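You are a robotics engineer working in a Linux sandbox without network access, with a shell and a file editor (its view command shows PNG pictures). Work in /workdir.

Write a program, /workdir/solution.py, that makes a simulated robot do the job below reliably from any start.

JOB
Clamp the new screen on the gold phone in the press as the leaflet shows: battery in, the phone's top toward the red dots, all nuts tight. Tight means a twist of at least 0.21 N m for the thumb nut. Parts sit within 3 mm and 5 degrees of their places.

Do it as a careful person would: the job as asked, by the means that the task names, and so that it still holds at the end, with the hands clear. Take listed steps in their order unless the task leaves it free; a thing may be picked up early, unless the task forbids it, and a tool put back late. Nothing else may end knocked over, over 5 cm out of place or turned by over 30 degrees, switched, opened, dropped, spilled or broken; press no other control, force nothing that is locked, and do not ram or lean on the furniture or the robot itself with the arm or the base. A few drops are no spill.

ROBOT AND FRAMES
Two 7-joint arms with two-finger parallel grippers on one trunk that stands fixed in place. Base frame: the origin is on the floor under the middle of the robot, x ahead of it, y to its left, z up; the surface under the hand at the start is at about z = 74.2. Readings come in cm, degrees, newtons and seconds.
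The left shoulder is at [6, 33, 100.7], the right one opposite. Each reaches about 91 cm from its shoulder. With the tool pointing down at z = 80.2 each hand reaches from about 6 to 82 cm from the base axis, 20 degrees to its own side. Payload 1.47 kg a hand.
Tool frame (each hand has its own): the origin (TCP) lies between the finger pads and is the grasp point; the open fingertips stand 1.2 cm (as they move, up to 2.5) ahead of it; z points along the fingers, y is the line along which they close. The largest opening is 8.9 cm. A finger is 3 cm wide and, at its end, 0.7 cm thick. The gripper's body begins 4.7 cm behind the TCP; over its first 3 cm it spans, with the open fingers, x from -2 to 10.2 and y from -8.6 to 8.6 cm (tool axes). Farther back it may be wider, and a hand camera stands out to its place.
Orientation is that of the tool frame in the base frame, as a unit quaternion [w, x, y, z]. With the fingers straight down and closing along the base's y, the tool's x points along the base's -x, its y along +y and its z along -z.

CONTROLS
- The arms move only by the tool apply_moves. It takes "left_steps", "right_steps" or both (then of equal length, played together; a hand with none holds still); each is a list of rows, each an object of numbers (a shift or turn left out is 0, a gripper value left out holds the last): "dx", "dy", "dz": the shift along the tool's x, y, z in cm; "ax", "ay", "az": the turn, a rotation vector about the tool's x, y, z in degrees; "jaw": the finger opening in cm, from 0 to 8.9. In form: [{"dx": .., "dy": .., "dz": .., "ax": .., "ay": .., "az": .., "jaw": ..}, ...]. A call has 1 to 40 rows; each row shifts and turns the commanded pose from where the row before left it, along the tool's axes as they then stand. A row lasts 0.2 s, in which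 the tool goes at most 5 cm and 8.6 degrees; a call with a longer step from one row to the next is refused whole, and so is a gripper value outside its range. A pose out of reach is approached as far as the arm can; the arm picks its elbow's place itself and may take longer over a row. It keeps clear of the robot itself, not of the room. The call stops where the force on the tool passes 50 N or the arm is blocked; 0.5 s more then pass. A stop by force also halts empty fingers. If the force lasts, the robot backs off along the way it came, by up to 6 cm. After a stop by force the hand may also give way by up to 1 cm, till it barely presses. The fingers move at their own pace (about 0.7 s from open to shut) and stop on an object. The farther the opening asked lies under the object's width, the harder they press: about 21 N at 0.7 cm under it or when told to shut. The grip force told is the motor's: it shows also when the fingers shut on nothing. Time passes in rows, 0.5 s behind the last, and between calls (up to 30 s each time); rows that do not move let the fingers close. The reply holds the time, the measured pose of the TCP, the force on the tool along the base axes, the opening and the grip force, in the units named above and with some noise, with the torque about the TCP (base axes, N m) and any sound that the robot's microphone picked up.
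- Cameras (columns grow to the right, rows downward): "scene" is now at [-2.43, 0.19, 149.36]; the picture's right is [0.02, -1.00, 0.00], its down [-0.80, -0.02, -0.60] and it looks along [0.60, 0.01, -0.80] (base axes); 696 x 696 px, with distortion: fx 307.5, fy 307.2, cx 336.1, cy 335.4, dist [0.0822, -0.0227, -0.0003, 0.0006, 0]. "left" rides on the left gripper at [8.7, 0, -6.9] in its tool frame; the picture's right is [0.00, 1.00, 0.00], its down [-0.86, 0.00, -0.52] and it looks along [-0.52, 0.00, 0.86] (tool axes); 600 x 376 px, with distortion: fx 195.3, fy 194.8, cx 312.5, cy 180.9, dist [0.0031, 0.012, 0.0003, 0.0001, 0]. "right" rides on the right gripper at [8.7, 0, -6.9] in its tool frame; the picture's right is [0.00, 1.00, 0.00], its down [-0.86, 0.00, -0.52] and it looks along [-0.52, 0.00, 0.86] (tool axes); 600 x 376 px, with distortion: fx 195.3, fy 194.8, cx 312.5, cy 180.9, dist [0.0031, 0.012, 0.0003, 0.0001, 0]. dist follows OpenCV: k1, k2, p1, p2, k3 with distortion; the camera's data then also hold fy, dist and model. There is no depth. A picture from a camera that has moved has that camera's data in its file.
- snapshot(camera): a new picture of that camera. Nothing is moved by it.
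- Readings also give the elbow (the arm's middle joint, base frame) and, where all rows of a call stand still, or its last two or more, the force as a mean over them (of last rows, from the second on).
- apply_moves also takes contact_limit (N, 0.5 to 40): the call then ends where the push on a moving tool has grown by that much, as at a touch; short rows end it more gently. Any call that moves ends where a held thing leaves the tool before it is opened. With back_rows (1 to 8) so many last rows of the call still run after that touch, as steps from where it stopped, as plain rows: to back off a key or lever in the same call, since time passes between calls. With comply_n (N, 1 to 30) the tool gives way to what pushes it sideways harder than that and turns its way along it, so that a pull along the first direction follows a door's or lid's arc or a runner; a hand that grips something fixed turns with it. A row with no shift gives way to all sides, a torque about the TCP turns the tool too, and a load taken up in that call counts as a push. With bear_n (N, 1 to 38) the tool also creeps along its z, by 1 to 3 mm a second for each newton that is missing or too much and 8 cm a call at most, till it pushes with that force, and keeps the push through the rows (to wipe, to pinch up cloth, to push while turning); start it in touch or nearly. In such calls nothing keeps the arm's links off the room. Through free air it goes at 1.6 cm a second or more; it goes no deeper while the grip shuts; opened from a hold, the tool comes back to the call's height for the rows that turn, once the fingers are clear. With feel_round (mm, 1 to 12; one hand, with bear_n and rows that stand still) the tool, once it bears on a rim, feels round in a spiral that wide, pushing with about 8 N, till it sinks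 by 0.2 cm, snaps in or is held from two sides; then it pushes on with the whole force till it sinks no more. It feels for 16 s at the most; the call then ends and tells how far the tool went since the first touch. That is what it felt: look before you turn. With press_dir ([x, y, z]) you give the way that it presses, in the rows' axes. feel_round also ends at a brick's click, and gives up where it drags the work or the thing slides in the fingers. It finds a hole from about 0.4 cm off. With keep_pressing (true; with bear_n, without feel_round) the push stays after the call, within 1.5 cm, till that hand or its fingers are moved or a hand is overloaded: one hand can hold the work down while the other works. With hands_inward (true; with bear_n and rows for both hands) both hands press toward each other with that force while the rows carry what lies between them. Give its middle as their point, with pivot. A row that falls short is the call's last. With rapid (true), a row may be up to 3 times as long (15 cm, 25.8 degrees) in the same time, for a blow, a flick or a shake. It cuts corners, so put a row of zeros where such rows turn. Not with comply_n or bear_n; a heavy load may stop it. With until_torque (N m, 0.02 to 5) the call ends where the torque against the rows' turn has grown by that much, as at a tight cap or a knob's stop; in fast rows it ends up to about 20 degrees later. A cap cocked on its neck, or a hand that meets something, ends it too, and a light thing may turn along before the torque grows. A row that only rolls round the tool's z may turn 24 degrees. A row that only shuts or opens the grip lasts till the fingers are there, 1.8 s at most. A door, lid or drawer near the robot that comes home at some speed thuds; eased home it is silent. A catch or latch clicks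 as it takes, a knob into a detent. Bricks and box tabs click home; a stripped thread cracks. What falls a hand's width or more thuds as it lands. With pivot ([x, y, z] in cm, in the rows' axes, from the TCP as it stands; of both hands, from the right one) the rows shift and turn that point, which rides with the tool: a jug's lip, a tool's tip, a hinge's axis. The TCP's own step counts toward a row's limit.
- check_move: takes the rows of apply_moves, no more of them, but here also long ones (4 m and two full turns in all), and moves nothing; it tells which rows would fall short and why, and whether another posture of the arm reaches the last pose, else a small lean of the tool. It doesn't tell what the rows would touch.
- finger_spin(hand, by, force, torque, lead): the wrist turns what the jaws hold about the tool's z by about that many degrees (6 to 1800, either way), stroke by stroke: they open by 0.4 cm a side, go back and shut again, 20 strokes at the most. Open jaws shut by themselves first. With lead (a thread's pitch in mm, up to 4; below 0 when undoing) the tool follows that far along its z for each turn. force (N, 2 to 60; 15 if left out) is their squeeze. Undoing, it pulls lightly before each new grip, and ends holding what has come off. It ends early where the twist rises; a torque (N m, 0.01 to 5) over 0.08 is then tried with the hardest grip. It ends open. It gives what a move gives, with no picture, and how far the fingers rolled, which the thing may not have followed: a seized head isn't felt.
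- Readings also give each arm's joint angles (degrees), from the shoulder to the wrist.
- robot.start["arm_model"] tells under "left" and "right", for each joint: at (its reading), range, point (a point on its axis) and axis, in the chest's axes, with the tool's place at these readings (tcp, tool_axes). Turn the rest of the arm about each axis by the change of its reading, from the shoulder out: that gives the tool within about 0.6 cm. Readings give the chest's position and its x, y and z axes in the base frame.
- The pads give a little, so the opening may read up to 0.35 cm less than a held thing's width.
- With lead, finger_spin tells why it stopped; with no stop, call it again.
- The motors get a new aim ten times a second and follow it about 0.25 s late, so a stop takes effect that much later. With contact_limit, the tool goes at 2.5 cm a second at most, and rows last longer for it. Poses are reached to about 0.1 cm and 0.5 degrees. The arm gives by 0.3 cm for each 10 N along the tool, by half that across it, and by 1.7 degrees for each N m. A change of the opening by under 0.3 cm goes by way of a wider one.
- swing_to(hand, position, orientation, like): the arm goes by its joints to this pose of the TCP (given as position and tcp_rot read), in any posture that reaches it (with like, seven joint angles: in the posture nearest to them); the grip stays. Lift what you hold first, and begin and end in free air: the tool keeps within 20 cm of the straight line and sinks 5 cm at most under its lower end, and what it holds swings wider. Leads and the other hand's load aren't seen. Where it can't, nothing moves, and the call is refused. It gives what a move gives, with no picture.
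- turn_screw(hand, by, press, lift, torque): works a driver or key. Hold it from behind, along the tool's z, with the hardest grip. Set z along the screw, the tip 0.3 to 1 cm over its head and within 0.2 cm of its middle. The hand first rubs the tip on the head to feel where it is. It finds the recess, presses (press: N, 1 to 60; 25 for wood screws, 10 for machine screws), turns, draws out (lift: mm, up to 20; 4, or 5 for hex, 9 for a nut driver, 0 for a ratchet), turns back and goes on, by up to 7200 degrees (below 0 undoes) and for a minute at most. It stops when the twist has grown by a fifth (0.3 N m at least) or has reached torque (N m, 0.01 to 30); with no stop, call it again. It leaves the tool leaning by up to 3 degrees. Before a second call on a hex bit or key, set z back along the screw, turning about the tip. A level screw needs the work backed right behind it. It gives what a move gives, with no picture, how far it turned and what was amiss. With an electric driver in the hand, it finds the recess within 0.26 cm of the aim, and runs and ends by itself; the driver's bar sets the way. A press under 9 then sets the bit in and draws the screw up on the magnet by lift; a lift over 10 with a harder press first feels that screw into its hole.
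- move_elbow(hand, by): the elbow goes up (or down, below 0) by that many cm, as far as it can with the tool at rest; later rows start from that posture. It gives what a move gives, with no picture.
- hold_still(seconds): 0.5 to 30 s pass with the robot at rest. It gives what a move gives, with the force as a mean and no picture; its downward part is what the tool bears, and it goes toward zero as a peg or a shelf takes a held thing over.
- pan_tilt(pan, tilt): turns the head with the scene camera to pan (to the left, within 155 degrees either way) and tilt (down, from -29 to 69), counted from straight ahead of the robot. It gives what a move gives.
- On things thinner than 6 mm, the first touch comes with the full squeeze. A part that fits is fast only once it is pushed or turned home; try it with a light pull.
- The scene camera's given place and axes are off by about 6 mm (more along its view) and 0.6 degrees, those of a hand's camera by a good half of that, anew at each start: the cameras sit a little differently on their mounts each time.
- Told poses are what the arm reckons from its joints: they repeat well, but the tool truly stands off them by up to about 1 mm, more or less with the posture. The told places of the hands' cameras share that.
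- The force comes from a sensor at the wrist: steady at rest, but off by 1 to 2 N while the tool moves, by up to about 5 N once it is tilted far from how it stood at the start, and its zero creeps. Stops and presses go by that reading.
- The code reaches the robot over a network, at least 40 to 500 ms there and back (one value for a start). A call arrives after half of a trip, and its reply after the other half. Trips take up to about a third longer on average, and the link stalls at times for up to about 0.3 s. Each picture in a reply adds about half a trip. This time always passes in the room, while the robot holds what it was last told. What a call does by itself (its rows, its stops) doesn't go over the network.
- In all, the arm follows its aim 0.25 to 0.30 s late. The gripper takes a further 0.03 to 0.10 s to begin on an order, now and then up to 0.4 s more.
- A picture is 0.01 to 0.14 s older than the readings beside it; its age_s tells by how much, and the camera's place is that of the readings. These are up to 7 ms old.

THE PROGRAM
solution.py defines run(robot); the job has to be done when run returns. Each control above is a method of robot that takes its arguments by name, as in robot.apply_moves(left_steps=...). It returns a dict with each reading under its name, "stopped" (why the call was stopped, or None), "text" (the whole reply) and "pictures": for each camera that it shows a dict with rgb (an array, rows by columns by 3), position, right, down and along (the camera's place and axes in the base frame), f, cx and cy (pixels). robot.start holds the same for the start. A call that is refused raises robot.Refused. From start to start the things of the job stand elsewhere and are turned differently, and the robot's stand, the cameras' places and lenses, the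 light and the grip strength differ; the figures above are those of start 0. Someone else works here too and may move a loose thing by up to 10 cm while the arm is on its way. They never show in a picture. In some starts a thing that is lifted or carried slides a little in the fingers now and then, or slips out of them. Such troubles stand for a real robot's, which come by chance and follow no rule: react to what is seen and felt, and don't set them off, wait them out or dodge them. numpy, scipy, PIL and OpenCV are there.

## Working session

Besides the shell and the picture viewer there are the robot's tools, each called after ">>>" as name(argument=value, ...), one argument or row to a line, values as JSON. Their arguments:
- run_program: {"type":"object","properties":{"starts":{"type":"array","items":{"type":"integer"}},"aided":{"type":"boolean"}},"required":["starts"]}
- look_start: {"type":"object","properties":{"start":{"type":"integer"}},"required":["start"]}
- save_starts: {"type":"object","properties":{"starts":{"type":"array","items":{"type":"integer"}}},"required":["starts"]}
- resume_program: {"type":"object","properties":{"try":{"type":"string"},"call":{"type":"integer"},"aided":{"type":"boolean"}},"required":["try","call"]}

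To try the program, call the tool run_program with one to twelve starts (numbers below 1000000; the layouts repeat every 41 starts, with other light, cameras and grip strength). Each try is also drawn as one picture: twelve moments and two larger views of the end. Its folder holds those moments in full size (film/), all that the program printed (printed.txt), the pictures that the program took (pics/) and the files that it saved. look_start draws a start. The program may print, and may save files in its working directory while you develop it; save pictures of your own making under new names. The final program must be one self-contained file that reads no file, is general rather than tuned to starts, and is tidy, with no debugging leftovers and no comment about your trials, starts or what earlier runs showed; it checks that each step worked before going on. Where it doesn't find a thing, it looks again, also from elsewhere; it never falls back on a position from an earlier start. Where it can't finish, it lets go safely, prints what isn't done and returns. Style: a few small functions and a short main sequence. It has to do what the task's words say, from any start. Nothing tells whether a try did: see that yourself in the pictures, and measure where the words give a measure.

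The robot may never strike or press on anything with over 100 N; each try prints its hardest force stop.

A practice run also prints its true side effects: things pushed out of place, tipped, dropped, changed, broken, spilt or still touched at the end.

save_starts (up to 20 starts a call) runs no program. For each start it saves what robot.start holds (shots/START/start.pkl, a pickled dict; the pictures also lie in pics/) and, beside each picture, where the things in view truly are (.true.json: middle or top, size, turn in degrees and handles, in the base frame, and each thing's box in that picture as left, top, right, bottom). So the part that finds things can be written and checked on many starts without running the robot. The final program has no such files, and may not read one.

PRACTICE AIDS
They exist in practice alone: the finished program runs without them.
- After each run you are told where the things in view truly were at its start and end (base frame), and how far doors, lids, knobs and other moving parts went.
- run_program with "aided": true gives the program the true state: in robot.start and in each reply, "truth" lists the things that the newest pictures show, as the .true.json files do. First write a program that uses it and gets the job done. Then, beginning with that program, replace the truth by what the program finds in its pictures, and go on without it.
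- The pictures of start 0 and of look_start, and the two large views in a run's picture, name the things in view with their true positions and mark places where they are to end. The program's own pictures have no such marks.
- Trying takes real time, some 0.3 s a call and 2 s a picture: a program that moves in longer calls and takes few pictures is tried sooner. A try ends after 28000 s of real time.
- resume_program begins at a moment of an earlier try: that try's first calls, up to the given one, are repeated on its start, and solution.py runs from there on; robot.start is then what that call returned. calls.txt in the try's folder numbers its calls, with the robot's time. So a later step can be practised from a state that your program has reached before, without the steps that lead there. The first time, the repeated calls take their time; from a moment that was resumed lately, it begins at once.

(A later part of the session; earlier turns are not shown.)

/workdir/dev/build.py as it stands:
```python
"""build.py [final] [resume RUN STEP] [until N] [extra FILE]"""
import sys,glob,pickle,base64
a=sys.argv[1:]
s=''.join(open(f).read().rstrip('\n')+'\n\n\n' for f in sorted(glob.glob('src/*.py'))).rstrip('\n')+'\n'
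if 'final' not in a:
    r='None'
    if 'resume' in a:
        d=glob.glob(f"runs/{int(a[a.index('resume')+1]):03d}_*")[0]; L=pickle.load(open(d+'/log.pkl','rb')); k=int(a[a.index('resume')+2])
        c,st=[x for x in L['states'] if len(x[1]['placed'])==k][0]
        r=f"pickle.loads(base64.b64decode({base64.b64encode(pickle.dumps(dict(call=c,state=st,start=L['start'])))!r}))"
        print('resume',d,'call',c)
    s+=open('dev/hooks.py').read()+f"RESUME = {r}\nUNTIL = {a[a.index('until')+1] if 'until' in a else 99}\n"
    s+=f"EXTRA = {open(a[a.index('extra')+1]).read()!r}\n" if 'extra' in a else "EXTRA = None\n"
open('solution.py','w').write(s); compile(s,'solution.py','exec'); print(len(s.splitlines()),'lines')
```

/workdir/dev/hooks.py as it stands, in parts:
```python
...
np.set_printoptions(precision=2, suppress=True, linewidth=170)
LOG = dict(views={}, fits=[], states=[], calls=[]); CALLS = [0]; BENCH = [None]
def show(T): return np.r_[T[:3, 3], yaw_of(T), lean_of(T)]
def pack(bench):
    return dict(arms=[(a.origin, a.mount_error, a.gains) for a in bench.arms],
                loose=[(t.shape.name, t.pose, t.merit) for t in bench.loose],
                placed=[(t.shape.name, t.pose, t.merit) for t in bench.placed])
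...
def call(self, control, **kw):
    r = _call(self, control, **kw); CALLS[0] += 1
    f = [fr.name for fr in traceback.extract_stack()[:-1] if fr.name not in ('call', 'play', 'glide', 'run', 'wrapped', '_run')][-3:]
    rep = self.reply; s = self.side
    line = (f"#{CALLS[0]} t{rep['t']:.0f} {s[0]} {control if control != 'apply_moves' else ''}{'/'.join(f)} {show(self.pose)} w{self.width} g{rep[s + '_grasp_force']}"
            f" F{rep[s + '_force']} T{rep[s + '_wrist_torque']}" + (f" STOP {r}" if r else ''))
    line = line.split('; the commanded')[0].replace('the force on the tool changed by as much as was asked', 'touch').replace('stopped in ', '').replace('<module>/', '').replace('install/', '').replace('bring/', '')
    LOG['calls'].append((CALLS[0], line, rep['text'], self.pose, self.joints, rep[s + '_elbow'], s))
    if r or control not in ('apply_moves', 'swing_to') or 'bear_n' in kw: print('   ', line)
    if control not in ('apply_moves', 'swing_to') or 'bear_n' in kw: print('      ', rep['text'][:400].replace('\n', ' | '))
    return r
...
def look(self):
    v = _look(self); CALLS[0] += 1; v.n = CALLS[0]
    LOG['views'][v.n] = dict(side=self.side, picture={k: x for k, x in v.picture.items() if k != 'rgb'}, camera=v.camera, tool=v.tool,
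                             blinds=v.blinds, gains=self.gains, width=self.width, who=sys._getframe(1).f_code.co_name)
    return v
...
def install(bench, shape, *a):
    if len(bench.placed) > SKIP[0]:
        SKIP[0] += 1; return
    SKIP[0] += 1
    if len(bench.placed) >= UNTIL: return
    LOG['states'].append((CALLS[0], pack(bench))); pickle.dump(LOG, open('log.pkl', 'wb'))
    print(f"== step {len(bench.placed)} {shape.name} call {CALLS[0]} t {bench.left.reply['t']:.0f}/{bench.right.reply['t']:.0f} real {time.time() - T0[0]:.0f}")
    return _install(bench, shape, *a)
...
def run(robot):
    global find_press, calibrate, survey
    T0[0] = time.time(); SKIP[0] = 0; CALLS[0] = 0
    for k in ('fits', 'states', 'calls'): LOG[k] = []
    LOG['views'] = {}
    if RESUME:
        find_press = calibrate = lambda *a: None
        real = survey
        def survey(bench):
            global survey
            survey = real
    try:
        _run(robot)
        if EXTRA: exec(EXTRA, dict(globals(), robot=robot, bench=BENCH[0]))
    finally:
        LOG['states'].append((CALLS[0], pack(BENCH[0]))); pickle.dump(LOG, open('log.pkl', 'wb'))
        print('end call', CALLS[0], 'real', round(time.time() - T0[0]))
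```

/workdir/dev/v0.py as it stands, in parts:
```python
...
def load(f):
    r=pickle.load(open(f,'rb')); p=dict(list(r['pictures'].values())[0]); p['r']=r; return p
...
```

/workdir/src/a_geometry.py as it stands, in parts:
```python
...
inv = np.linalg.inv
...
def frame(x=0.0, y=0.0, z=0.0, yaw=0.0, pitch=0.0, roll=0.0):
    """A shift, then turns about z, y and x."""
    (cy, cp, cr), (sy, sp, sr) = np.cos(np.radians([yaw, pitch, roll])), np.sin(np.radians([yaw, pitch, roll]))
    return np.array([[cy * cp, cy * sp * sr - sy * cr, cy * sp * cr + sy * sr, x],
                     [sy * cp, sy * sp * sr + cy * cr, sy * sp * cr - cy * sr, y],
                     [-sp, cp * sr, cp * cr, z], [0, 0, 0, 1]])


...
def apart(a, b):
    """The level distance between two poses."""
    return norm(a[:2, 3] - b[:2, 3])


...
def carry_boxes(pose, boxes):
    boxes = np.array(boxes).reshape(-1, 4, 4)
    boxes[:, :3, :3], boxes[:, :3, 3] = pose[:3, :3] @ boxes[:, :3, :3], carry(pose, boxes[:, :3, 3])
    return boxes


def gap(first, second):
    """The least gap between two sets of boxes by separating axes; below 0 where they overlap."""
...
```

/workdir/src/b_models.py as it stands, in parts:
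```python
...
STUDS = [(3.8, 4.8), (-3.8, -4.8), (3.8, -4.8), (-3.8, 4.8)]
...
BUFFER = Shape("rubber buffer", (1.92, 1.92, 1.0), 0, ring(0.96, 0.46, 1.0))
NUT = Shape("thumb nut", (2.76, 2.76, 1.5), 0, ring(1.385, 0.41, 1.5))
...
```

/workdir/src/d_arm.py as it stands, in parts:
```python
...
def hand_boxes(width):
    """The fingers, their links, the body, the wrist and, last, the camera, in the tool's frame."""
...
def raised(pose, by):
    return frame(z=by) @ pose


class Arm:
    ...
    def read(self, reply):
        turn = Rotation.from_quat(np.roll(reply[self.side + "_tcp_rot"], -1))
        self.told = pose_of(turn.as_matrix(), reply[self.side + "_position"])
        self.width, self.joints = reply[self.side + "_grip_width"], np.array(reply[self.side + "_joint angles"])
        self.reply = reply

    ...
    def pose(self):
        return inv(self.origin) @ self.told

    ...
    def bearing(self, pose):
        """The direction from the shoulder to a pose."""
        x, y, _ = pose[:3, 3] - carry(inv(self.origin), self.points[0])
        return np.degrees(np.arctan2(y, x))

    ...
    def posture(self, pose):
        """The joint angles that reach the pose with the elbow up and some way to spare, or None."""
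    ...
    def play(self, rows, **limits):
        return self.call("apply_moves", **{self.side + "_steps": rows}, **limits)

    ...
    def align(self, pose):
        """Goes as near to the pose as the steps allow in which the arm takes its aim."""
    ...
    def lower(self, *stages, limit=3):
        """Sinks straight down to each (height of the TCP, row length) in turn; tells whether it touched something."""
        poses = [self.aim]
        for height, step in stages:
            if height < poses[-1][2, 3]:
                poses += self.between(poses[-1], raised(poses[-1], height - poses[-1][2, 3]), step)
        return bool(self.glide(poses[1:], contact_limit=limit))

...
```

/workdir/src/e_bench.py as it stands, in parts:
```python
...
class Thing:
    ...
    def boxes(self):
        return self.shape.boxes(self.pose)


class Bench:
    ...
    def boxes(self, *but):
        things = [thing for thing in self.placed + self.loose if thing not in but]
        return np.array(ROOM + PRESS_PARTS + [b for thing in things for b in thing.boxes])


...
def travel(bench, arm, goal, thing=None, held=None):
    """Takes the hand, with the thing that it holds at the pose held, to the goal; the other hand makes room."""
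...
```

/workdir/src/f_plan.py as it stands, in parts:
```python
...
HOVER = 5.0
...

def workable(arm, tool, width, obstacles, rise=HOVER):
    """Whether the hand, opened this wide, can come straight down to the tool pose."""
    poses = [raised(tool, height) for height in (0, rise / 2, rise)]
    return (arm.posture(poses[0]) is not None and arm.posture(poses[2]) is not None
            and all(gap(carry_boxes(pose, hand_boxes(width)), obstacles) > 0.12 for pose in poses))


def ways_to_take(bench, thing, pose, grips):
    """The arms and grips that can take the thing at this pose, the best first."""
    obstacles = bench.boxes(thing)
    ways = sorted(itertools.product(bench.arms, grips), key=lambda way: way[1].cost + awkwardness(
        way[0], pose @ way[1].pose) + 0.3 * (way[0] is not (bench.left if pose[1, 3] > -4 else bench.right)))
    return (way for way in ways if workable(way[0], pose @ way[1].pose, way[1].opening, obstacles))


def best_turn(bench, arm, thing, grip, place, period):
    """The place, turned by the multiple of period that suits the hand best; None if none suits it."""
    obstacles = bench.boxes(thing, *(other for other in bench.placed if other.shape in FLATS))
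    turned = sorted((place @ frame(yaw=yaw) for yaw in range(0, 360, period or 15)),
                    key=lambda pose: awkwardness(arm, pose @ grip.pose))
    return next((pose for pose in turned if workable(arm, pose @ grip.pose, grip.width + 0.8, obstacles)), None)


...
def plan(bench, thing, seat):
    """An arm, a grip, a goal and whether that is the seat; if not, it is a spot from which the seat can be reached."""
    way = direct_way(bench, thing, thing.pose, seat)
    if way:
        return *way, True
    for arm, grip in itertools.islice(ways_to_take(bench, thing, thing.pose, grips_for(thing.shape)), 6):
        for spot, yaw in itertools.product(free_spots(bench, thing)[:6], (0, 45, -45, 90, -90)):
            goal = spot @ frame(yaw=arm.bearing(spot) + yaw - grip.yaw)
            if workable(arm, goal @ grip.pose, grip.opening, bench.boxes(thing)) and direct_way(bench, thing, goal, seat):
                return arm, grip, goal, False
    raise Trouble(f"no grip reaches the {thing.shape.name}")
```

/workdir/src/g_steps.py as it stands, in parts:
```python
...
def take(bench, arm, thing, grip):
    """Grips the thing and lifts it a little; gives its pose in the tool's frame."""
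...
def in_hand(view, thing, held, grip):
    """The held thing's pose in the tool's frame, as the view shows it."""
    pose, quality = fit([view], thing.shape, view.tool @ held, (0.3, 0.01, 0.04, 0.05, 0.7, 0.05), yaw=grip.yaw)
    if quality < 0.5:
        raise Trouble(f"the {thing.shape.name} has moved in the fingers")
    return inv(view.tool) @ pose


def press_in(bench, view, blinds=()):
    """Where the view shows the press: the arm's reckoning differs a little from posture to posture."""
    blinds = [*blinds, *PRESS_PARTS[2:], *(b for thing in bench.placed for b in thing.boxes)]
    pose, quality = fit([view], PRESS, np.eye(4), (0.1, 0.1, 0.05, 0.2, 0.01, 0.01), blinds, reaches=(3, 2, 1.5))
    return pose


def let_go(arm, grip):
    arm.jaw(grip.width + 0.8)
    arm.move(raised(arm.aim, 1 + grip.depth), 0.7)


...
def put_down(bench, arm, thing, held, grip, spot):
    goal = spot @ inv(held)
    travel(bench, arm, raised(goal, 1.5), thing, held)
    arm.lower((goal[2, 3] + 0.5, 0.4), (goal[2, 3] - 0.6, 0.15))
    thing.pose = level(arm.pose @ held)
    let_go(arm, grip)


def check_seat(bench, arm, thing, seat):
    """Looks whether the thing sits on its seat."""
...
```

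View /workdir/ov.png

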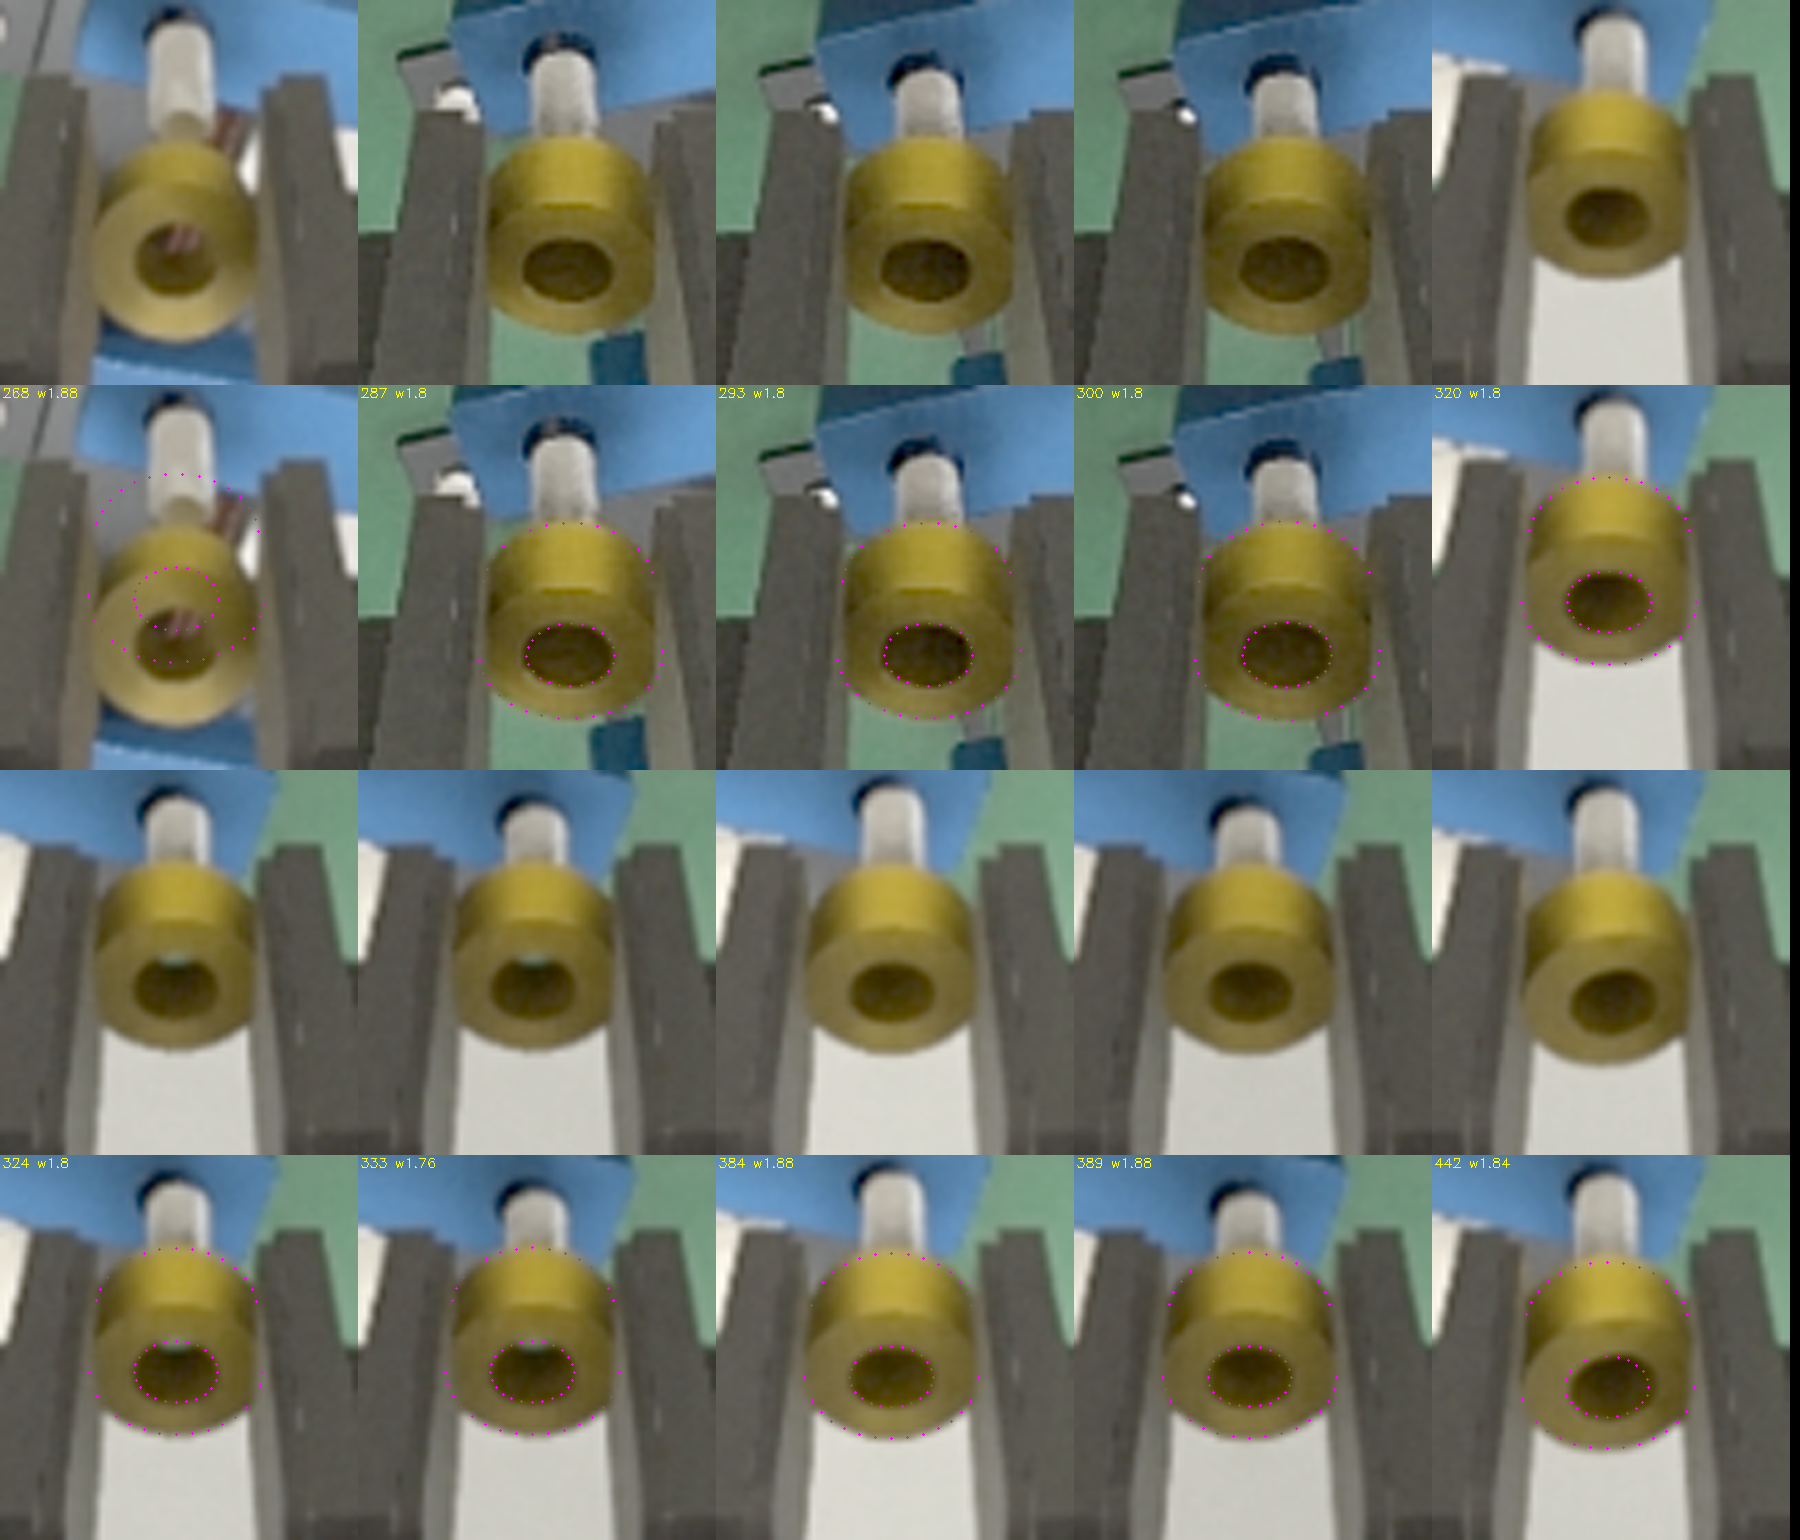

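```bash
cd /workdir && head -3 runs/012_start0/calls.txt | cut -c1-200; sed -n '252,256p' runs/012_start0/calls.txt | cut -c1-200; grep -n "fit find_again\|in_hand \[287" runs/012_start0/printed.txt | cut -c1-150 | sed -n '9,30p'
python - <<'E'
import re
s=open('dev/hooks.py').read()
s=s.replace("LOG = dict(", "_print = print\nLINES = []\ndef print(*a, loud=None):\n    t = ' '.join(str(x) for x in a); LINES.append(t)\n    if loud or (loud is None and not t.startswith(' ')) or t.startswith('  !!'): _print(t[:260])\nLOG = dict(",1)
s=s.replace("        print('end call', CALLS[0], 'real', round(time.time() - T0[0]))","        print('end call', CALLS[0], 'real', round(time.time() - T0[0])); open('log.txt', 'w').write('\\n'.join(LINES) + '\\n')")
s=s.replace("    if r or control not in ('apply_moves', 'swing_to') or 'bear_n' in kw: print('   ', line)\n","    print('   ', line)\n")
s=s.replace("rep['text'][:400]","rep['text'][:700]")
s=s.replace("""    print(f"== step {len""","""    print(f" == step {len""")
s=s.replace("    LOG['views'] = {}\n","    LOG['views'] = {}; LINES.clear()\n")
open('dev/hooks.py','w').write(s)
s=open('src/f_plan.py').read()
s=s.replace('''def workable(arm, tool, width, obstacles, rise=HOVER):
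    """Whether the hand, opened this wide, can come straight down to the tool pose."""
    poses = [raised(tool, height) for height in (0, rise / 2, rise)]
    return (arm.posture(poses[0]) is not None and arm.posture(poses[2]) is not None
            and all(gap(carry_boxes(pose, hand_boxes(width)), obstacles) > 0.12 for pose in poses))
''','''def workable(arm, tool, width, opening, obstacles):
    """Whether the open hand can come straight down to the tool pose and shut to the width there."""
    states = [(0, width), (0, opening), (HOVER / 2, opening), (HOVER, opening)]
    return (all(gap(carry_boxes(raised(tool, height), hand_boxes(jaw)), obstacles) > 0.12 for height, jaw in states)
            and all(arm.posture(raised(tool, height)) is not None for height in (0, HOVER)))
''')
s=s.replace("pose @ way[1].pose, way[1].opening, obstacles","pose @ way[1].pose, way[1].width, way[1].opening, obstacles")
s=s.replace("pose @ grip.pose, grip.width + 0.8, obstacles","pose @ grip.pose, grip.width, grip.width + 0.8, obstacles")
s=s.replace("goal @ grip.pose, grip.opening, bench","goal @ grip.pose, grip.width, grip.opening, bench")
open('src/f_plan.py','w').write(s)
E
cat > /tmp/x1.py <<'E'
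def say(arm): print('>>', show(arm.pose), arm.width, arm.reply[arm.side+'_force'], arm.reply['stopped'], '|', arm.reply['text'].split('\n')[0][:200])
for k,(x, y) in enumerate(STUDS):
    seat = frame(x, y, 5.1)
    thing = min((t for t in bench.loose if t.shape is BUFFER), key=lambda t: apart(t.pose, seat))
    for trip in range(2):
        arm, grip, goal, direct = plan(bench, thing, seat)
        held = take(bench, arm, thing, grip)
        if direct: break
        put_down(bench, arm, thing, held, grip, goal)
    seat = goal; entry = 2.0
    travel(bench, arm, raised(seat, entry + 0.5) @ inv(held), thing, held)
    view = arm.look()
    held = in_hand(view, thing, held, grip)
    goal = press_in(bench, view, thing.shape.boxes(view.tool @ held)) @ seat @ inv(held)
    arm.align(raised(frame(*[(0.2, 0), (0, 0.2), (0, 0), (-0.25, -0.2)][k]) @ goal, entry + 0.4))
    z = goal[2, 3]; print('goal', show(goal))
    arm.lower((z + entry - 0.5, 0.1)); say(arm)
    arm.play([{}] * 3, bear_n=5, feel_round=5); say(arm)
    arm.look()
    let_go(arm, grip)
    try: check_seat(bench, arm, thing, seat)
    except Trouble as e: print(e)
    print('seat', show(thing.pose))
    bench.loose.remove(thing); bench.placed.append(thing)
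    LOG['states'].append((CALLS[0], pack(bench)))
E
python dev/build.py resume 12 10 until 10 extra /tmp/x1.py
```

```text
1 3.8 s swing_to
2 4.0 s snapshot
3 7.8 s swing_to
252 443.7 s apply_moves
253 445.5 s apply_moves
254 445.7 s snapshot
255 447.2 s apply_moves
256 450.1 s apply_moves
45:    fit find_again [217] clamp bar q0.92 [ -7.02 -13.91  -0.23   2.67] d[-0.08 -0.02 -0.07] [0.  0.7 0.1]
46:    fit find_again [217, 221] clamp bar q0.93 [ -7.   -13.92  -0.19   2.73] d[ 0.11 -0.01  0.04] [0.1 0.7 0.1]
55:    fit find_again [236] clamp bar q0.96 [  4.8  -18.72  -0.15 -83.36] d[ 0.05  0.09 -0.08] [-0.2 -0.8 -0.1]
56:    fit find_again [236, 240] clamp bar q0.97 [  4.8  -18.72  -0.1  -83.35] d[-0.1  -0.01  0.05] [-0.3 -0.5  0. ]
65:    fit find_again [257] rubber buffer q0.88 [-8.91 -7.73 -0.51 -0.  ] d[ 0.03 -0.09 -0.17] [ 0.6 -0.1 -0. ]
66:    fit find_again [257, 261] rubber buffer q0.88 [-8.85 -7.63 -0.27 -3.18] d[0.06 0.2  0.23] [ 0.8 -0.3 -3.2]
72:    fit find_again [275] rubber buffer q0.96 [-18.57  -1.23  -0.59   0.03] d[-0.19  0.14 -0.23] [-0.   0.1  0. ]
73:    fit find_again [275, 279] rubber buffer q0.98 [-18.51  -1.23  -0.47   3.88] d[ 0.06 -0.01  0.12] [0.6 0.4 3.8]
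75:    fit in_hand [287] rubber buffer q0.90 [ 3.62  4.83  7.61 -0.04] d[-0.13  0.05  0.02] [0.1 0.3 0. ]
92:    fit find_again [311] rubber buffer q0.95 [ -3.6  -27.88  -0.5   -0.01] d[-0.12  0.06 -0.15] [ 0.4 -0.9 -0. ]
93:    fit find_again [311, 315] rubber buffer q0.96 [ -3.57 -27.87  -0.43  -0.01] d[0.03 0.01 0.07] [ 0.1 -1.1  0. ]
128:    fit find_again [374] rubber buffer q0.96 [-15.77 -31.36  -0.83  -0.22] d[-0.37  0.07 -0.5 ] [ 0.3 -0.8 -0.2]
129:    fit find_again [374, 378] rubber buffer q0.96 [-15.71 -31.36  -0.7    1.61] d[ 0.06 -0.    0.13] [-0.  -1.5  1.8]
164:    fit find_again [432] rubber buffer q0.95 [ -2.42 -11.18  -0.52   0.01] d[-0.1  -0.05 -0.13] [ 0.3 -0.5  0. ]
165:    fit find_again [432, 436] rubber buffer q0.94 [ -2.38 -11.13  -0.41   0.03] d[0.04 0.05 0.12] [ 0.7 -0.8  0. ]
resume runs/012_start0 call 254
1043 lines
```

>>> resume_program(
  try="012_start0",
  call=254,
)

```text
start 0: the program ran to its end; ended at 626 s after 98 calls; force stops 0; side effects: none; picture: runs/013_start0/film.png
truly, at the start (base frame, cm): end stop middle [44.5, -17.6, 75.3], turned 128.0 degrees; end stop middle [61.4, -27.8, 75.3], turned 56.0 degrees; silicone pad middle [52.6, 19.8, 75.7], turned -88.0 degrees; silicone pad middle [68.6, 20.5, 75.7], turned -88.0 degrees; open phone middle [52.3, 28.8, 75.8], turned -88.0 degrees; flat battery pack middle [51.9, 37.8, 75.7], turned -88.0 degrees; new screen middle [68.2, 29.5, 75.6], turned -88.0 degrees; press plate middle [67.9, 38.4, 76.0], turned -88.0 degrees; clamp bar middle [51.1, -9.4, 74.8], turned -177.0 degrees; clamp bar middle [62.8, -14.1, 74.8], turned -83.0 degrees; rubber buffer middle [42.5, -26.8, 74.5], turned -136.0 degrees; rubber buffer middle [39.5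, 3.3, 74.5], turned -31.0 degrees; rubber buffer middle [49.2, -3.0, 74.7], turned 153.0 degrees; rubber buffer middle [54.6, -23.3, 74.7], turned 118.0 degrees; thumb nut middle [81.6, -24.0, 74.7], turned 103.0 degrees; thumb nut middle [74.4, 4.6, 74.9], turned 148.0 degrees
truly, at the end (base frame, cm): end stop middle [64.9, 4.6, 76.5], turned -90.0 degrees; end stop middle [51.1, 4.6, 76.5], turned 90.0 degrees; silicone pad middle [58.0, 4.5, 75.6], turned -90.0 degrees; silicone pad middle [58.1, 4.5, 77.1], turned -90.0 degrees; open phone middle [58.1, 4.5, 76.2], turned -90.0 degrees; new screen middle [58.0, 4.5, 76.7], turned -90.0 degrees; press plate middle [58.1, 4.6, 77.8], turned -90.0 degrees; clamp bar middle [61.9, 4.6, 78.9], turned -90.0 degrees; clamp bar middle [54.1, 4.6, 78.9], turned -90.0 degrees; rubber buffer middle [54.2, 9.4, 80.0], turned -134.0 degrees; rubber buffer middle [54.2, -0.2, 80.0], turned -38.0 degrees; rubber buffer middle [61.9, 9.3, 80.0], turned 20.0 degrees; rubber buffer middle [61.8, -0.3, 80.0], turned 129.0 degrees; thumb nut middle [39.8, 8.2, 74.7], turned 170.0 degrees; thumb nut middle [68.6, -14.4, 74.9], turned 36.0 degrees; parts board middle [60.3, 29.1, 74.8], turned -88.0 degrees
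goal [  3.87   4.77   7.03 -44.99  10.45]
>> [  4.03   4.83   8.86 -44.72  10.08] 1.8 [-0.2, 0.0, 0.0] stopped in row 10 (right hand): the force on the tool changed by as much as was asked; the commanded pose now lies on the row's line, as far along as the tool got | t: 473.7
>> [  3.64   4.85   8.32 -44.7   10.07] 1.76 [1.0, 0.4, 0.2] stopped in row 3 (right hand): it sank and bears again, or is held from two sides; the commanded pose is now the measured one | t: 481.1
seat [   3.74    4.8     5.   -120.      0.48]
goal [ -3.72  -4.83   6.78 -15.03   0.06]
>> [ -3.63  -4.64   8.64 -14.79   0.11] 1.76 [0.2, -0.4, 0.4] stopped in row 10 (left hand): the force on the tool changed by as much as was asked; the commanded pose now lies on the row's line, as far along as the tool got | t: 518.8
>> [ -3.79  -4.77   6.63 -15.26   0.16] 1.76 [-0.3, -0.2, 0.1] stopped in row 3 (left hand): it sank and bears again, or is held from two sides; the commanded pose is now the measured one | t: 525.4
seat [-3.76 -4.73  5.06  0.    0.13]
goal [ 3.91 -4.79  6.82 14.99  0.17]
>> [ 3.95 -4.76  8.62 14.92  0.36] 1.8 [0.0, -0.2, 0.0] stopped in row 10 (right hand): the force on the tool changed by as much as was asked; the commanded pose now lies on the row's line, as far along as the tool got | t: 562.1
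>> [ 3.76 -4.92  6.65 14.92  0.23] 1.8 [-0.3, -0.3, 0.7] stopped in row 3 (right hand): it sank and bears again, or is held from two sides; the commanded pose is now the measured one | t: 568.0
seat [ 3.75 -4.84  4.99 15.    0.42]
goal [-3.69  4.79  6.83 15.02  0.08]
>> [-3.91  4.63  8.27 15.04  0.26] 1.88 [-0.3, 0.2, -0.2] None | t: 600.5
>> [-4.    4.82  6.66 15.04  0.77] 1.88 [2.8, -5.2, 3.4] None | t: 619.0
seat [-3.85  4.86  5.02 15.    0.4 ]
end call 352 real 275
```

```bash
cd /workdir && cat > /tmp/x2.py <<'E'
def say(arm, w=''): print('>>', w, show(arm.pose), arm.width, arm.reply[arm.side+'_force'], arm.reply[arm.side+'_wrist_torque'], round(arm.joints[6]), str(arm.reply['stopped'])[:100])
def tell(arm): print('TEXT', ' | '.join(l for l in arm.reply['text'].split('\n') if not l.startswith(('left_', 'right_', 'chest', 'head'))))
print(bench.left.limits.tolist())
for k,(x, y) in enumerate(STUDS[:2]):
    seat = frame(x, y, 7.6)
    thing = min((t for t in bench.loose if t.shape is NUT), key=lambda t: apart(t.pose, seat))
    for trip in range(2):
        arm, grip, goal, direct = plan(bench, thing, seat)
        held = take(bench, arm, thing, grip)
        if direct: break
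        put_down(bench, arm, thing, held, grip, goal)
    seat = frame(x, y, 7.6, arm.bearing(seat) + 100 - grip.yaw)
    travel(bench, arm, raised(seat, 0.6) @ inv(held), thing, held)
    view = arm.look()
    held = in_hand(view, thing, held, grip); print('held', held[:3, 3])
    goal = press_in(bench, view, thing.shape.boxes(view.tool @ held)) @ seat @ inv(held)
    arm.align(raised(goal, 0.5))
    z = goal[2, 3]; print('goal', show(goal))
    arm.lower((z - 0.8, 0.1)); say(arm, 'touch')
    arm.look()
    if k == 0:
        arm.play([{}] * 3, bear_n=5, feel_round=3); say(arm, 'feel'); tell(arm)
        arm.look()
    for i in range(4):
        arm.play([{'az': 8.0}] * 7, bear_n=5); say(arm, 'turn')
    tell(arm)
    arm.look()
    arm.call('finger_spin', hand=arm.side, by=720, lead=1.25, torque=0.3); say(arm, 'spin'); tell(arm)
    arm.look()
    LOG['states'].append((CALLS[0], pack(bench)))
    arm.call('finger_spin', hand=arm.side, by=1800, lead=1.25, torque=0.3); say(arm, 'spin'); tell(arm)
    arm.look()
    arm.call('finger_spin', hand=arm.side, by=1800, lead=1.25, torque=0.3); say(arm, 'spin'); tell(arm)
    arm.look()
    let_go(arm, grip)
    try: check_seat(bench, arm, thing, seat)
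    except Trouble as e: print(e)
    print('seat', show(thing.pose))
    bench.loose.remove(thing); bench.placed.append(thing)
    LOG['states'].append((CALLS[0], pack(bench)))
E
sed -i 's/_print(t\[:260\])/_print(t[:500])/' dev/hooks.py; python dev/build.py resume 13 14 until 10 extra /tmp/x2.py
```

```text
resume runs/013_start0 call 352
1043 lines
```

>>> resume_program(
  try="013_start0",
  call=352,
)

```text
start 0: the program ran to its end; ended at 1093 s after 87 calls; force stops 0; side effects: none; picture: runs/014_start0/film.png
truly, at the start (base frame, cm): end stop middle [44.5, -17.6, 75.3], turned 128.0 degrees; end stop middle [61.4, -27.8, 75.3], turned 56.0 degrees; silicone pad middle [52.6, 19.8, 75.7], turned -88.0 degrees; silicone pad middle [68.6, 20.5, 75.7], turned -88.0 degrees; open phone middle [52.3, 28.8, 75.8], turned -88.0 degrees; flat battery pack middle [51.9, 37.8, 75.7], turned -88.0 degrees; new screen middle [68.2, 29.5, 75.6], turned -88.0 degrees; press plate middle [67.9, 38.4, 76.0], turned -88.0 degrees; clamp bar middle [51.1, -9.4, 74.8], turned -177.0 degrees; clamp bar middle [62.8, -14.1, 74.8], turned -83.0 degrees; rubber buffer middle [42.5, -26.8, 74.5], turned -136.0 degrees; rubber buffer middle [39.5, 3.3, 74.5], turned -31.0 degrees; rubber buffer middle [49.2, -3.0, 74.7], turned 153.0 degrees; rubber buffer middle [54.6, -23.3, 74.7], turned 118.0 degrees; thumb nut middle [81.6, -24.0, 74.7], turned 103.0 degrees; thumb nut middle [74.4, 4.6, 74.9], turned 148.0 degrees
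truly, at the end (base frame, cm): end stop middle [64.9, 4.6, 76.5], turned -90.0 degrees; end stop middle [51.1, 4.6, 76.5], turned 90.0 degrees; silicone pad middle [58.0, 4.5, 75.6], turned -90.0 degrees; silicone pad middle [58.1, 4.5, 77.1], turned -90.0 degrees; open phone middle [58.1, 4.5, 76.2], turned -90.0 degrees; new screen middle [58.0, 4.5, 76.7], turned -90.0 degrees; press plate middle [58.1, 4.6, 77.8], turned -90.0 degrees; clamp bar middle [61.9, 4.6, 78.9], turned -90.0 degrees; clamp bar middle [54.1, 4.6, 78.9], turned -90.0 degrees; rubber buffer middle [54.2, 9.4, 80.0], turned -134.0 degrees; rubber buffer middle [54.2, -0.2, 80.0], turned -38.0 degrees; rubber buffer middle [61.9, 9.3, 80.0], turned 20.0 degrees; rubber buffer middle [61.8, -0.3, 80.0], turned 129.0 degrees; thumb nut middle [81.6, -24.0, 74.7], turned 103.0 degrees; thumb nut middle [61.8, 9.3, 81.2], turned -125.0 degrees; thumb nut middle [54.2, -0.3, 81.2], turned -121.0 degrees
m two sides; the commanded pose is now the measured one
>> turn [ 3.89  4.58  8.43 81.88  0.89] 2.76 [-3.8, -1.7, 3.7] [0.0, -0.01, 0.04] -40 None
>> turn [ 3.87  4.7   8.38 25.76  1.04] 2.72 [-5.5, -1.4, 3.8] [-0.06, -0.05, 0.03] 13 None
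>> turn [  3.87   4.73   8.36 -30.04   1.17] 2.72 [-5.7, -1.7, 5.0] [-0.01, 0.04, 0.03] 65 None
>> turn [  3.88   4.78   8.34 -86.04   1.24] 2.72 [-2.6, -0.5, 3.6] [0.01, 0.1, 0.03] 118 None
TEXT t: 709.8 | right joints allow a turn about the tool's z of: [60.0, -310.0]
>> spin [  3.84   4.76   8.05 -86.43   1.45] 4.12 [-0.2, -0.2, -0.6] [0.03, -0.03, 0.01] 119 None
TEXT t: 758.3 | fingers rolled: 720.0 | strokes: 5
>> spin [   3.88    4.76    7.68 -127.28    1.08] 4.12 [-0.5, -0.1, -0.6] [0.02, -0.08, 0.0] 157 None
TEXT t: 819.5 | fingers rolled: 940.0 | strokes: 6
>> spin [ 3.91  4.76  7.48 36.    1.28] 4.12 [-0.5, 0.2, -0.6] [-0.02, -0.07, 0.0] 4 the twist at the wrist rose to the torque asked for
TEXT t: 877.0 | fingers rolled: 430.0 | strokes: 6 | stopped: the twist at the wrist rose to the torque asked for
the thumb nut does not sit right
seat [  3.65   4.68   7.67 107.09   0.12]
held [-0.08 -0.    1.48]
goal [-3.75 -4.71  9.05 65.38  0.28]
>> touch [-3.8  -4.74  8.77 65.69  0.36] 2.76 [-0.2, -0.6, 0.9] [0.02, 0.1, 0.01] 96 stopped in row 11 (left hand): the force on the tool changed by as much as was asked; the commanded 
>> turn [-3.75 -4.81  8.7   9.67  0.36] 2.72 [1.0, -1.0, 4.1] [0.05, 0.02, 0.02] 44 None
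>> turn [ -3.77  -4.9    8.66 -46.49   0.46] 2.72 [-0.7, -1.3, 4.4] [-0.03, 0.14, 0.02] -8 None
>> turn [  -3.85   -4.92    8.63 -102.31    0.36] 2.72 [-2.5, -1.6, 5.2] [-0.03, 0.17, 0.03] -60 None
>> turn [  -3.92   -4.86    8.6  -158.3     0.26] 2.72 [-2.2, -0.2, 4.1] [0.08, 0.15, 0.02] -111 None
TEXT t: 924.2 | left joints allow a turn about the tool's z of: [80.0, -330.0]
>> spin [  -3.81   -4.86    8.35 -158.3     0.77] 4.12 [0.6, -0.1, 0.9] [0.01, 0.1, 0.0] -110 None
TEXT t: 972.9 | fingers rolled: 720.0 | strokes: 5
>> spin [ -3.86  -4.8    8.1  140.87   0.51] 4.16 [0.5, -0.3, 0.7] [0.03, 0.08, 0.0] -165 None
TEXT t: 1033.8 | fingers rolled: 960.0 | strokes: 6
>> spin [ -3.86  -4.82   8.11 -18.86   0.47] 4.16 [0.3, -0.6, 0.7] [0.09, 0.05, -0.01] 19 the twist at the wrist rose to the torque asked for
TEXT t: 1087.0 | fingers rolled: 399.0 | strokes: 6 | stopped: the twist at the wrist rose to the torque asked for
the thumb nut does not sit right
seat [-4.05 -4.77  7.68 80.42  0.15]
end call 439 real 610
```

```bash
cd /workdir && cut -c1-330 runs/014_start0/printed.txt | head -24; grep -n "finger_spin" -A1 runs/014_start0/log.txt | head -8 | cut -c1-900; python dev/r.py 14 calls 352 400 | cut -c1-150; python - <<'E'
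import pickle
L=pickle.load(open('/workdir/runs/014_start0/log.pkl','rb')); print({k:v['who'] for k,v in L['views'].items()})
E
```

```text
[[-175.0, 175.0], [-116.0, 118.0], [-175.0, 175.0], [-3.0, 181.0], [-175.0, 175.0], [-95.0, 178.0], [-175.0, 175.0]]
held [-0.02 -0.03  1.36]
goal [  3.84   4.77   8.93 137.04   0.27]
>> touch [  3.9    4.77   8.86 136.93   0.41] 2.76 [0.1, -0.3, 0.1] [0.02, -0.01, 0.01] -92 stopped in row 11 (right hand): the force on the tool changed by as much as was asked; the commanded
>> feel [  4.04   4.63   8.47 137.91   0.95] 2.76 [0.3, 0.2, 0.2] [-0.02, 0.01, 0.02] -93 stopped in row 3 (right hand): it sank and bears again, or is held from two sides; the commanded pos
TEXT t: 701.0 | right joints allow a turn about the tool's z of: [290.0, -90.0] | the right tool went since the first touch: [0.11, -0.17, -0.38] | stopped in row 3 (right hand): it sank and bears again, or is held from two sides; the commanded pose is now the measured one
>> turn [ 3.89  4.58  8.43 81.88  0.89] 2.76 [-3.8, -1.7, 3.7] [0.0, -0.01, 0.04] -40 None
>> turn [ 3.87  4.7   8.38 25.76  1.04] 2.72 [-5.5, -1.4, 3.8] [-0.06, -0.05, 0.03] 13 None
>> turn [  3.87   4.73   8.36 -30.04   1.17] 2.72 [-5.7, -1.7, 5.0] [-0.01, 0.04, 0.03] 65 None
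>> turn [  3.88   4.78   8.34 -86.04   1.24] 2.72 [-2.6, -0.5, 3.6] [0.01, 0.1, 0.03] 118 None
TEXT t: 709.8 | right joints allow a turn about the tool's z of: [60.0, -310.0]
>> spin [  3.84   4.76   8.05 -86.43   1.45] 4.12 [-0.2, -0.2, -0.6] [0.03, -0.03, 0.01] 119 None
TEXT t: 758.3 | fingers rolled: 720.0 | strokes: 5
>> spin [   3.88    4.76    7.68 -127.28    1.08] 4.12 [-0.5, -0.1, -0.6] [0.02, -0.08, 0.0] 157 None
TEXT t: 819.5 | fingers rolled: 940.0 | strokes: 6
>> spin [ 3.91  4.76  7.48 36.    1.28] 4.12 [-0.5, 0.2, -0.6] [-0.02, -0.07, 0.0] 4 the twist at the wrist rose to the torque asked for
TEXT t: 877.0 | fingers rolled: 430.0 | strokes: 6 | stopped: the twist at the wrist rose to the torque asked for
the thumb nut does not sit right
seat [  3.65   4.68   7.67 107.09   0.12]
held [-0.08 -0.    1.48]
goal [-3.75 -4.71  9.05 65.38  0.28]
>> touch [-3.8  -4.74  8.77 65.69  0.36] 2.76 [-0.2, -0.6, 0.9] [0.02, 0.1, 0.01] 96 stopped in row 11 (left hand): the force on the tool changed by as much as was asked; the commanded 
>> turn [-3.75 -4.81  8.7   9.67  0.36] 2.72 [1.0, -1.0, 4.1] [0.05, 0.02, 0.02] 44 None
>> turn [ -3.77  -4.9    8.66 -46.49   0.46] 2.72 [-0.7, -1.3, 4.4] [-0.03, 0.14, 0.02] -8 None
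60:    #394 t758 r finger_spin_run_code/<module> [  3.84   4.76   8.05 -86.43   1.45] w4.12 g0.1 F[-0.2, -0.2, -0.6] T[0.03, -0.03, 0.01]
61-       t: 758.3 | left_position: [38.02, 30.95, 102.12] | left_tcp_rot: [0.0, 1.0, -0.002, 0.002] | left_force: [0.6, -0.5, 0.4] | left_mean force: [0.46, -0.41, 0.28] | left_wrist_torque: [0.07, 0.08, 0.0] | left_grip_width: 3.6 | left_grasp_force: 0.1 | left_joint angles: [25.9, -32.9, -17.7, 136.5, -9.9, 75.3, 13.2] | left_elbow: [-3.81, 39.6, 127.99] | right_position: [61.7, 9.42, 83.44] | right_tcp_rot: [-0.012, 0.73, -0.683, -0.004] | right_force: [-0.2, -0.2, -0.6] | right_mean force: [-0.35, -0.3, -0.42] | right_wrist_torque: [0.03, -0.03, 0.01] | right_grip_width: 4.12 | right_grasp_force: 0.1 | right_joint angles: [42.9, 56.1, -11.3, 55.2, 10.9, 68.3, 118.8] | right_elbow: [26.6, -15.32, 112.78] | chest position: [0.02, 0.01,
--
64:    #396 t820 r finger_spin_run_code/<module> [   3.88    4.76    7.68 -127.28    1.08] w4.12 g0.1 F[-0.5, -0.1, -0.6] T[0.02, -0.08, 0.0]
65-       t: 819.5 | left_position: [38.03, 30.95, 102.12] | left_tcp_rot: [0.0, 1.0, -0.002, 0.002] | left_force: [0.4, -0.2, 0.7] | left_mean force: [0.59, -0.26, 0.48] | left_wrist_torque: [0.02, 0.06, 0.0] | left_grip_width: 3.6 | left_grasp_force: 0.1 | left_joint angles: [25.9, -32.9, -17.7, 136.5, -9.9, 75.3, 13.2] | left_elbow: [-3.89, 39.49, 127.99] | right_position: [61.74, 9.42, 83.07] | right_tcp_rot: [0.008, -0.446, 0.895, 0.005] | right_force: [-0.5, -0.1, -0.6] | right_mean force: [-0.51, -0.04, -0.5] | right_wrist_torque: [0.02, -0.08, 0.0] | right_grip_width: 4.12 | right_grasp_force: 0.1 | right_joint angles: [46.1, 57.4, -17.9, 54.6, 16.5, 69.1, 157.4] | right_elbow: [26.09, -14.41, 112.3] | chest position: [0.02, 0.01,
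--
68:    #398 t877 r finger_spin_run_code/<module> [ 3.91  4.76  7.48 36.    1.28] w4.12 g0.1 F[-0.5, 0.2, -0.6] T[-0.02, -0.07, 0.0] STOP the twist at the wrist rose to the torque asked for
69-       t: 877.0 | left_position: [38.03, 30.95, 102.12] | left_tcp_rot: [0.0, 1.0, -0.002, 0.002] | left_force: [0.8, -0.3, 0.3] | left_mean force: [0.71, -0.26, 0.38] | left_wrist_torque: [0.04, 0.11, 0.0] | left_grip_width: 3.6 | left_grasp_force: 0.0 | left_joint angles: [25.8, -32.9, -17.6, 136.5, -9.9, 75.2, 13.2] | left_elbow: [-3.89, 39.49, 127.99] | right_position: [61.77, 9.42, 82.87] | right_tcp_rot: [-0.005, 0.95, 0.311, 0.01] | right_force: [-0.5, 0.2, -0.6] | right_mean force: [-0.48, -0.02, -0.48] | right_wrist_torque: [-0.02, -0.07, 0.0] | right_grip_width: 4.12 | right_grasp_force: 0.1 | right_joint angles: [32.6, 56.3, 9.0, 55.4, -7.9, 67.5, 4.2] | right_elbow: [28.5, -17.61, 112.61] | chest position: [0.02, 0.01, 100.
#353 t627 l take/jaw [-20.11  26.45  26.47  -0.09   0.49] w6.28 g0.0 F[0.1, 0.0, 0.4] T[0.0, 0.02, 0.0]
#354 t632 r take/travel/travel [-20.07 -35.6   26.56  -0.25   0.23] w8.88 g0.0 F[0.2, 0.0, -0.3] T[0.01, 0.03, 0.01]
#355 t637 l take/travel [ 16.51  -0.02   6.62 -29.94   7.7 ] w6.28 g0.1 F[0.6, -0.3, 0.2] T[0.03, 0.09, 0.01]
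#357 t639 l take/move [ 16.33   0.12   6.6  -29.94   7.84] w6.28 g0.0 F[0.1, -0.1, 0.3] T[0.01, 0.01, 0.0]
#358 t640 l take/jaw [ 16.32   0.11   6.62 -29.94   7.84] w4.36 g0.1 F[0.4, -0.1, 0.0] T[0.0, 0.07, 0.0]
#359 t642 l take/lower [ 16.37   0.1    3.22 -29.94   7.84] w4.4 g0.0 F[0.2, -0.3, -0.1] T[0.05, 0.02, 0.02]
#361 t644 l take/align/move [ 16.38   0.12   3.15 -29.47   7.81] w4.4 g0.1 F[0.2, 0.0, 0.4] T[0.0, 0.03, 0.0]
#362 t646 l take/lower [ 16.41   0.07   1.62 -29.47   7.95] w4.4 g0.1 F[0.5, 0.1, 0.2] T[-0.04, 0.06, -0.01]
#363 t648 l take/jaw [ 16.38   0.12   1.53 -29.47   7.81] w2.8 g20.1 F[0.2, -0.1, 0.1] T[0.0, 0.03, 0.01]
#364 t649 l take/move [ 16.39   0.12   3.57 -29.47   7.81] w2.8 g20.9 F[0.2, -0.1, -0.7] T[0.0, 0.02, 0.0]
#365 t653 l put_down/travel [ -3.92 -15.11   3.22 -42.04   7.88] w2.8 g20.0 F[0.6, -0.3, 0.2] T[0.03, 0.08, 0.0]
#366 t656 l put_down/lower [ -3.86 -15.09   1.51 -42.04   7.88] w2.8 g20.0 F[0.5, -0.3, 0.2] T[0.02, 0.04, 0.0] STOP row 11 (left hand): touch
#367 t657 l put_down/let_go/jaw [ -3.86 -15.09   1.5  -41.94   7.84] w3.6 g0.1 F[0.4, -0.3, 0.4] T[0.03, 0.06, 0.01]
#368 t659 l put_down/let_go/move [ -3.9  -15.06   3.66 -41.93   7.88] w3.6 g0.0 F[0.5, -0.1, 0.0] T[0.01, 0.07, 0.0]
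#369 t660 r take/jaw [-20.05 -35.55  26.57  -0.25   0.11] w6.28 g0.0 F[-0.2, -0.4, -0.3] T[0.06, -0.02, 0.01]
#370 t666 l take/travel/travel [-20.03  26.42  26.72  -0.2    0.23] w3.6 g0.0 F[0.4, 0.0, 0.4] T[0.0, 0.06, 0.0]
#371 t670 r take/travel [ -4.02 -14.92   6.4   18.05   0.26] w6.28 g0.0 F[0.0, -0.3, -0.2] T[0.05, -0.02, 0.0]
#373 t671 r take/move [ -4.13 -15.16   6.28  17.94   0.26] w6.28 g0.1 F[-0.3, -0.3, -0.3] T[0.05, -0.05, 0.0]
#374 t673 r take/jaw [ -4.13 -15.16   6.29  17.94   0.26] w4.4 g0.0 F[-0.3, -0.2, -0.2] T[0.02, -0.04, 0.01]
#375 t675 r take/lower [ -4.11 -15.17   2.92  17.94   0.23] w4.4 g0.1 F[-0.1, -0.2, -0.2] T[0.03, -0.01, 0.0]
#377 t676 r take/align/move [ -4.   -15.12   3.06  19.56   0.26] w4.4 g0.1 F[-0.1, 0.0, -0.4] T[0.01, -0.03, 0.0]
#378 t677 r take/align/move [ -4.   -15.13   3.04  20.25   0.26] w4.4 g0.1 F[-0.4, 0.0, -0.2] T[0.0, -0.06, 0.01]
#379 t679 r take/lower [ -4.01 -15.1    1.52  20.14   0.23] w4.4 g0.0 F[0.0, -0.1, -0.1] T[0.01, -0.01, 0.0]
#380 t681 r take/jaw [ -3.99 -15.1    1.54  20.14   0.26] w2.76 g20.2 F[0.1, -0.1, 0.0] T[0.01, 0.0, 0.0]
#381 t683 r take/move [ -4.03 -15.09   3.56  20.25   0.26] w2.76 g20.7 F[-0.3, 0.2, -0.5] T[-0.03, -0.05, 0.0]
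#382 t689 r travel [  3.76   4.91   9.58 137.04   0.36] w2.76 g20.4 F[-0.2, -0.2, -0.9] T[0.03, -0.03, 0.0]
#384 t690 r align/move [  3.87   4.76   9.52 136.93   0.41] w2.76 g20.3 F[-0.3, -0.2, -0.9] T[0.03, -0.04, 0.0]
#385 t693 r lower [  3.9    4.77   8.86 136.93   0.41] w2.76 g20.6 F[0.1, -0.3, 0.1] T[0.02, -0.01, 0.01] STOP row 11 (right hand): touch
#387 t701 r _run_code/<module> [  4.04   4.63   8.47 137.91   0.95] w2.76 g20.6 F[0.3, 0.2, 0.2] T[-0.02, 0.01, 0.02] STOP row 3 (right hand): it sank
#389 t704 r _run_code/<module> [ 3.89  4.58  8.43 81.88  0.89] w2.76 g20.2 F[-3.8, -1.7, 3.7] T[0.0, -0.01, 0.04]
#390 t706 r _run_code/<module> [ 3.87  4.7   8.38 25.76  1.04] w2.72 g19.1 F[-5.5, -1.4, 3.8] T[-0.06, -0.05, 0.03]
#391 t708 r _run_code/<module> [  3.87   4.73   8.36 -30.04   1.17] w2.72 g18.9 F[-5.7, -1.7, 5.0] T[-0.01, 0.04, 0.03]
#392 t710 r _run_code/<module> [  3.88   4.78   8.34 -86.04   1.24] w2.72 g18.9 F[-2.6, -0.5, 3.6] T[0.01, 0.1, 0.03]
#394 t758 r finger_spin_run_code/<module> [  3.84   4.76   8.05 -86.43   1.45] w4.12 g0.1 F[-0.2, -0.2, -0.6] T[0.03, -0.03, 0.01]
#396 t820 r finger_spin_run_code/<module> [   3.88    4.76    7.68 -127.28    1.08] w4.12 g0.1 F[-0.5, -0.1, -0.6] T[0.02, -0.08, 0.0]
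#398 t877 r finger_spin_run_code/<module> [ 3.91  4.76  7.48 36.    1.28] w4.12 g0.1 F[-0.5, 0.2, -0.6] T[-0.02, -0.07, 0.0] STOP the twist at the wri
#400 t879 r let_go/jaw [ 3.91  4.76  7.48 36.    1.28] w3.52 g0.0 F[-0.4, 0.0, -0.5] T[0.0, -0.08, 0.01]
{356: 'take', 360: 'take', 372: 'take', 376: 'take', 383: '<module>', 386: '<module>', 388: '<module>', 393: '<module>', 395: '<module>', 397: '<module>', 399: '<module>', 404: 'check_seat', 408: 'take', 412: 'take', 420: '<module>', 423: '<module>', 428: '<module>', 430: '<module>', 432: '<module>', 434: '<module>', 439: 'check_seat'}
```

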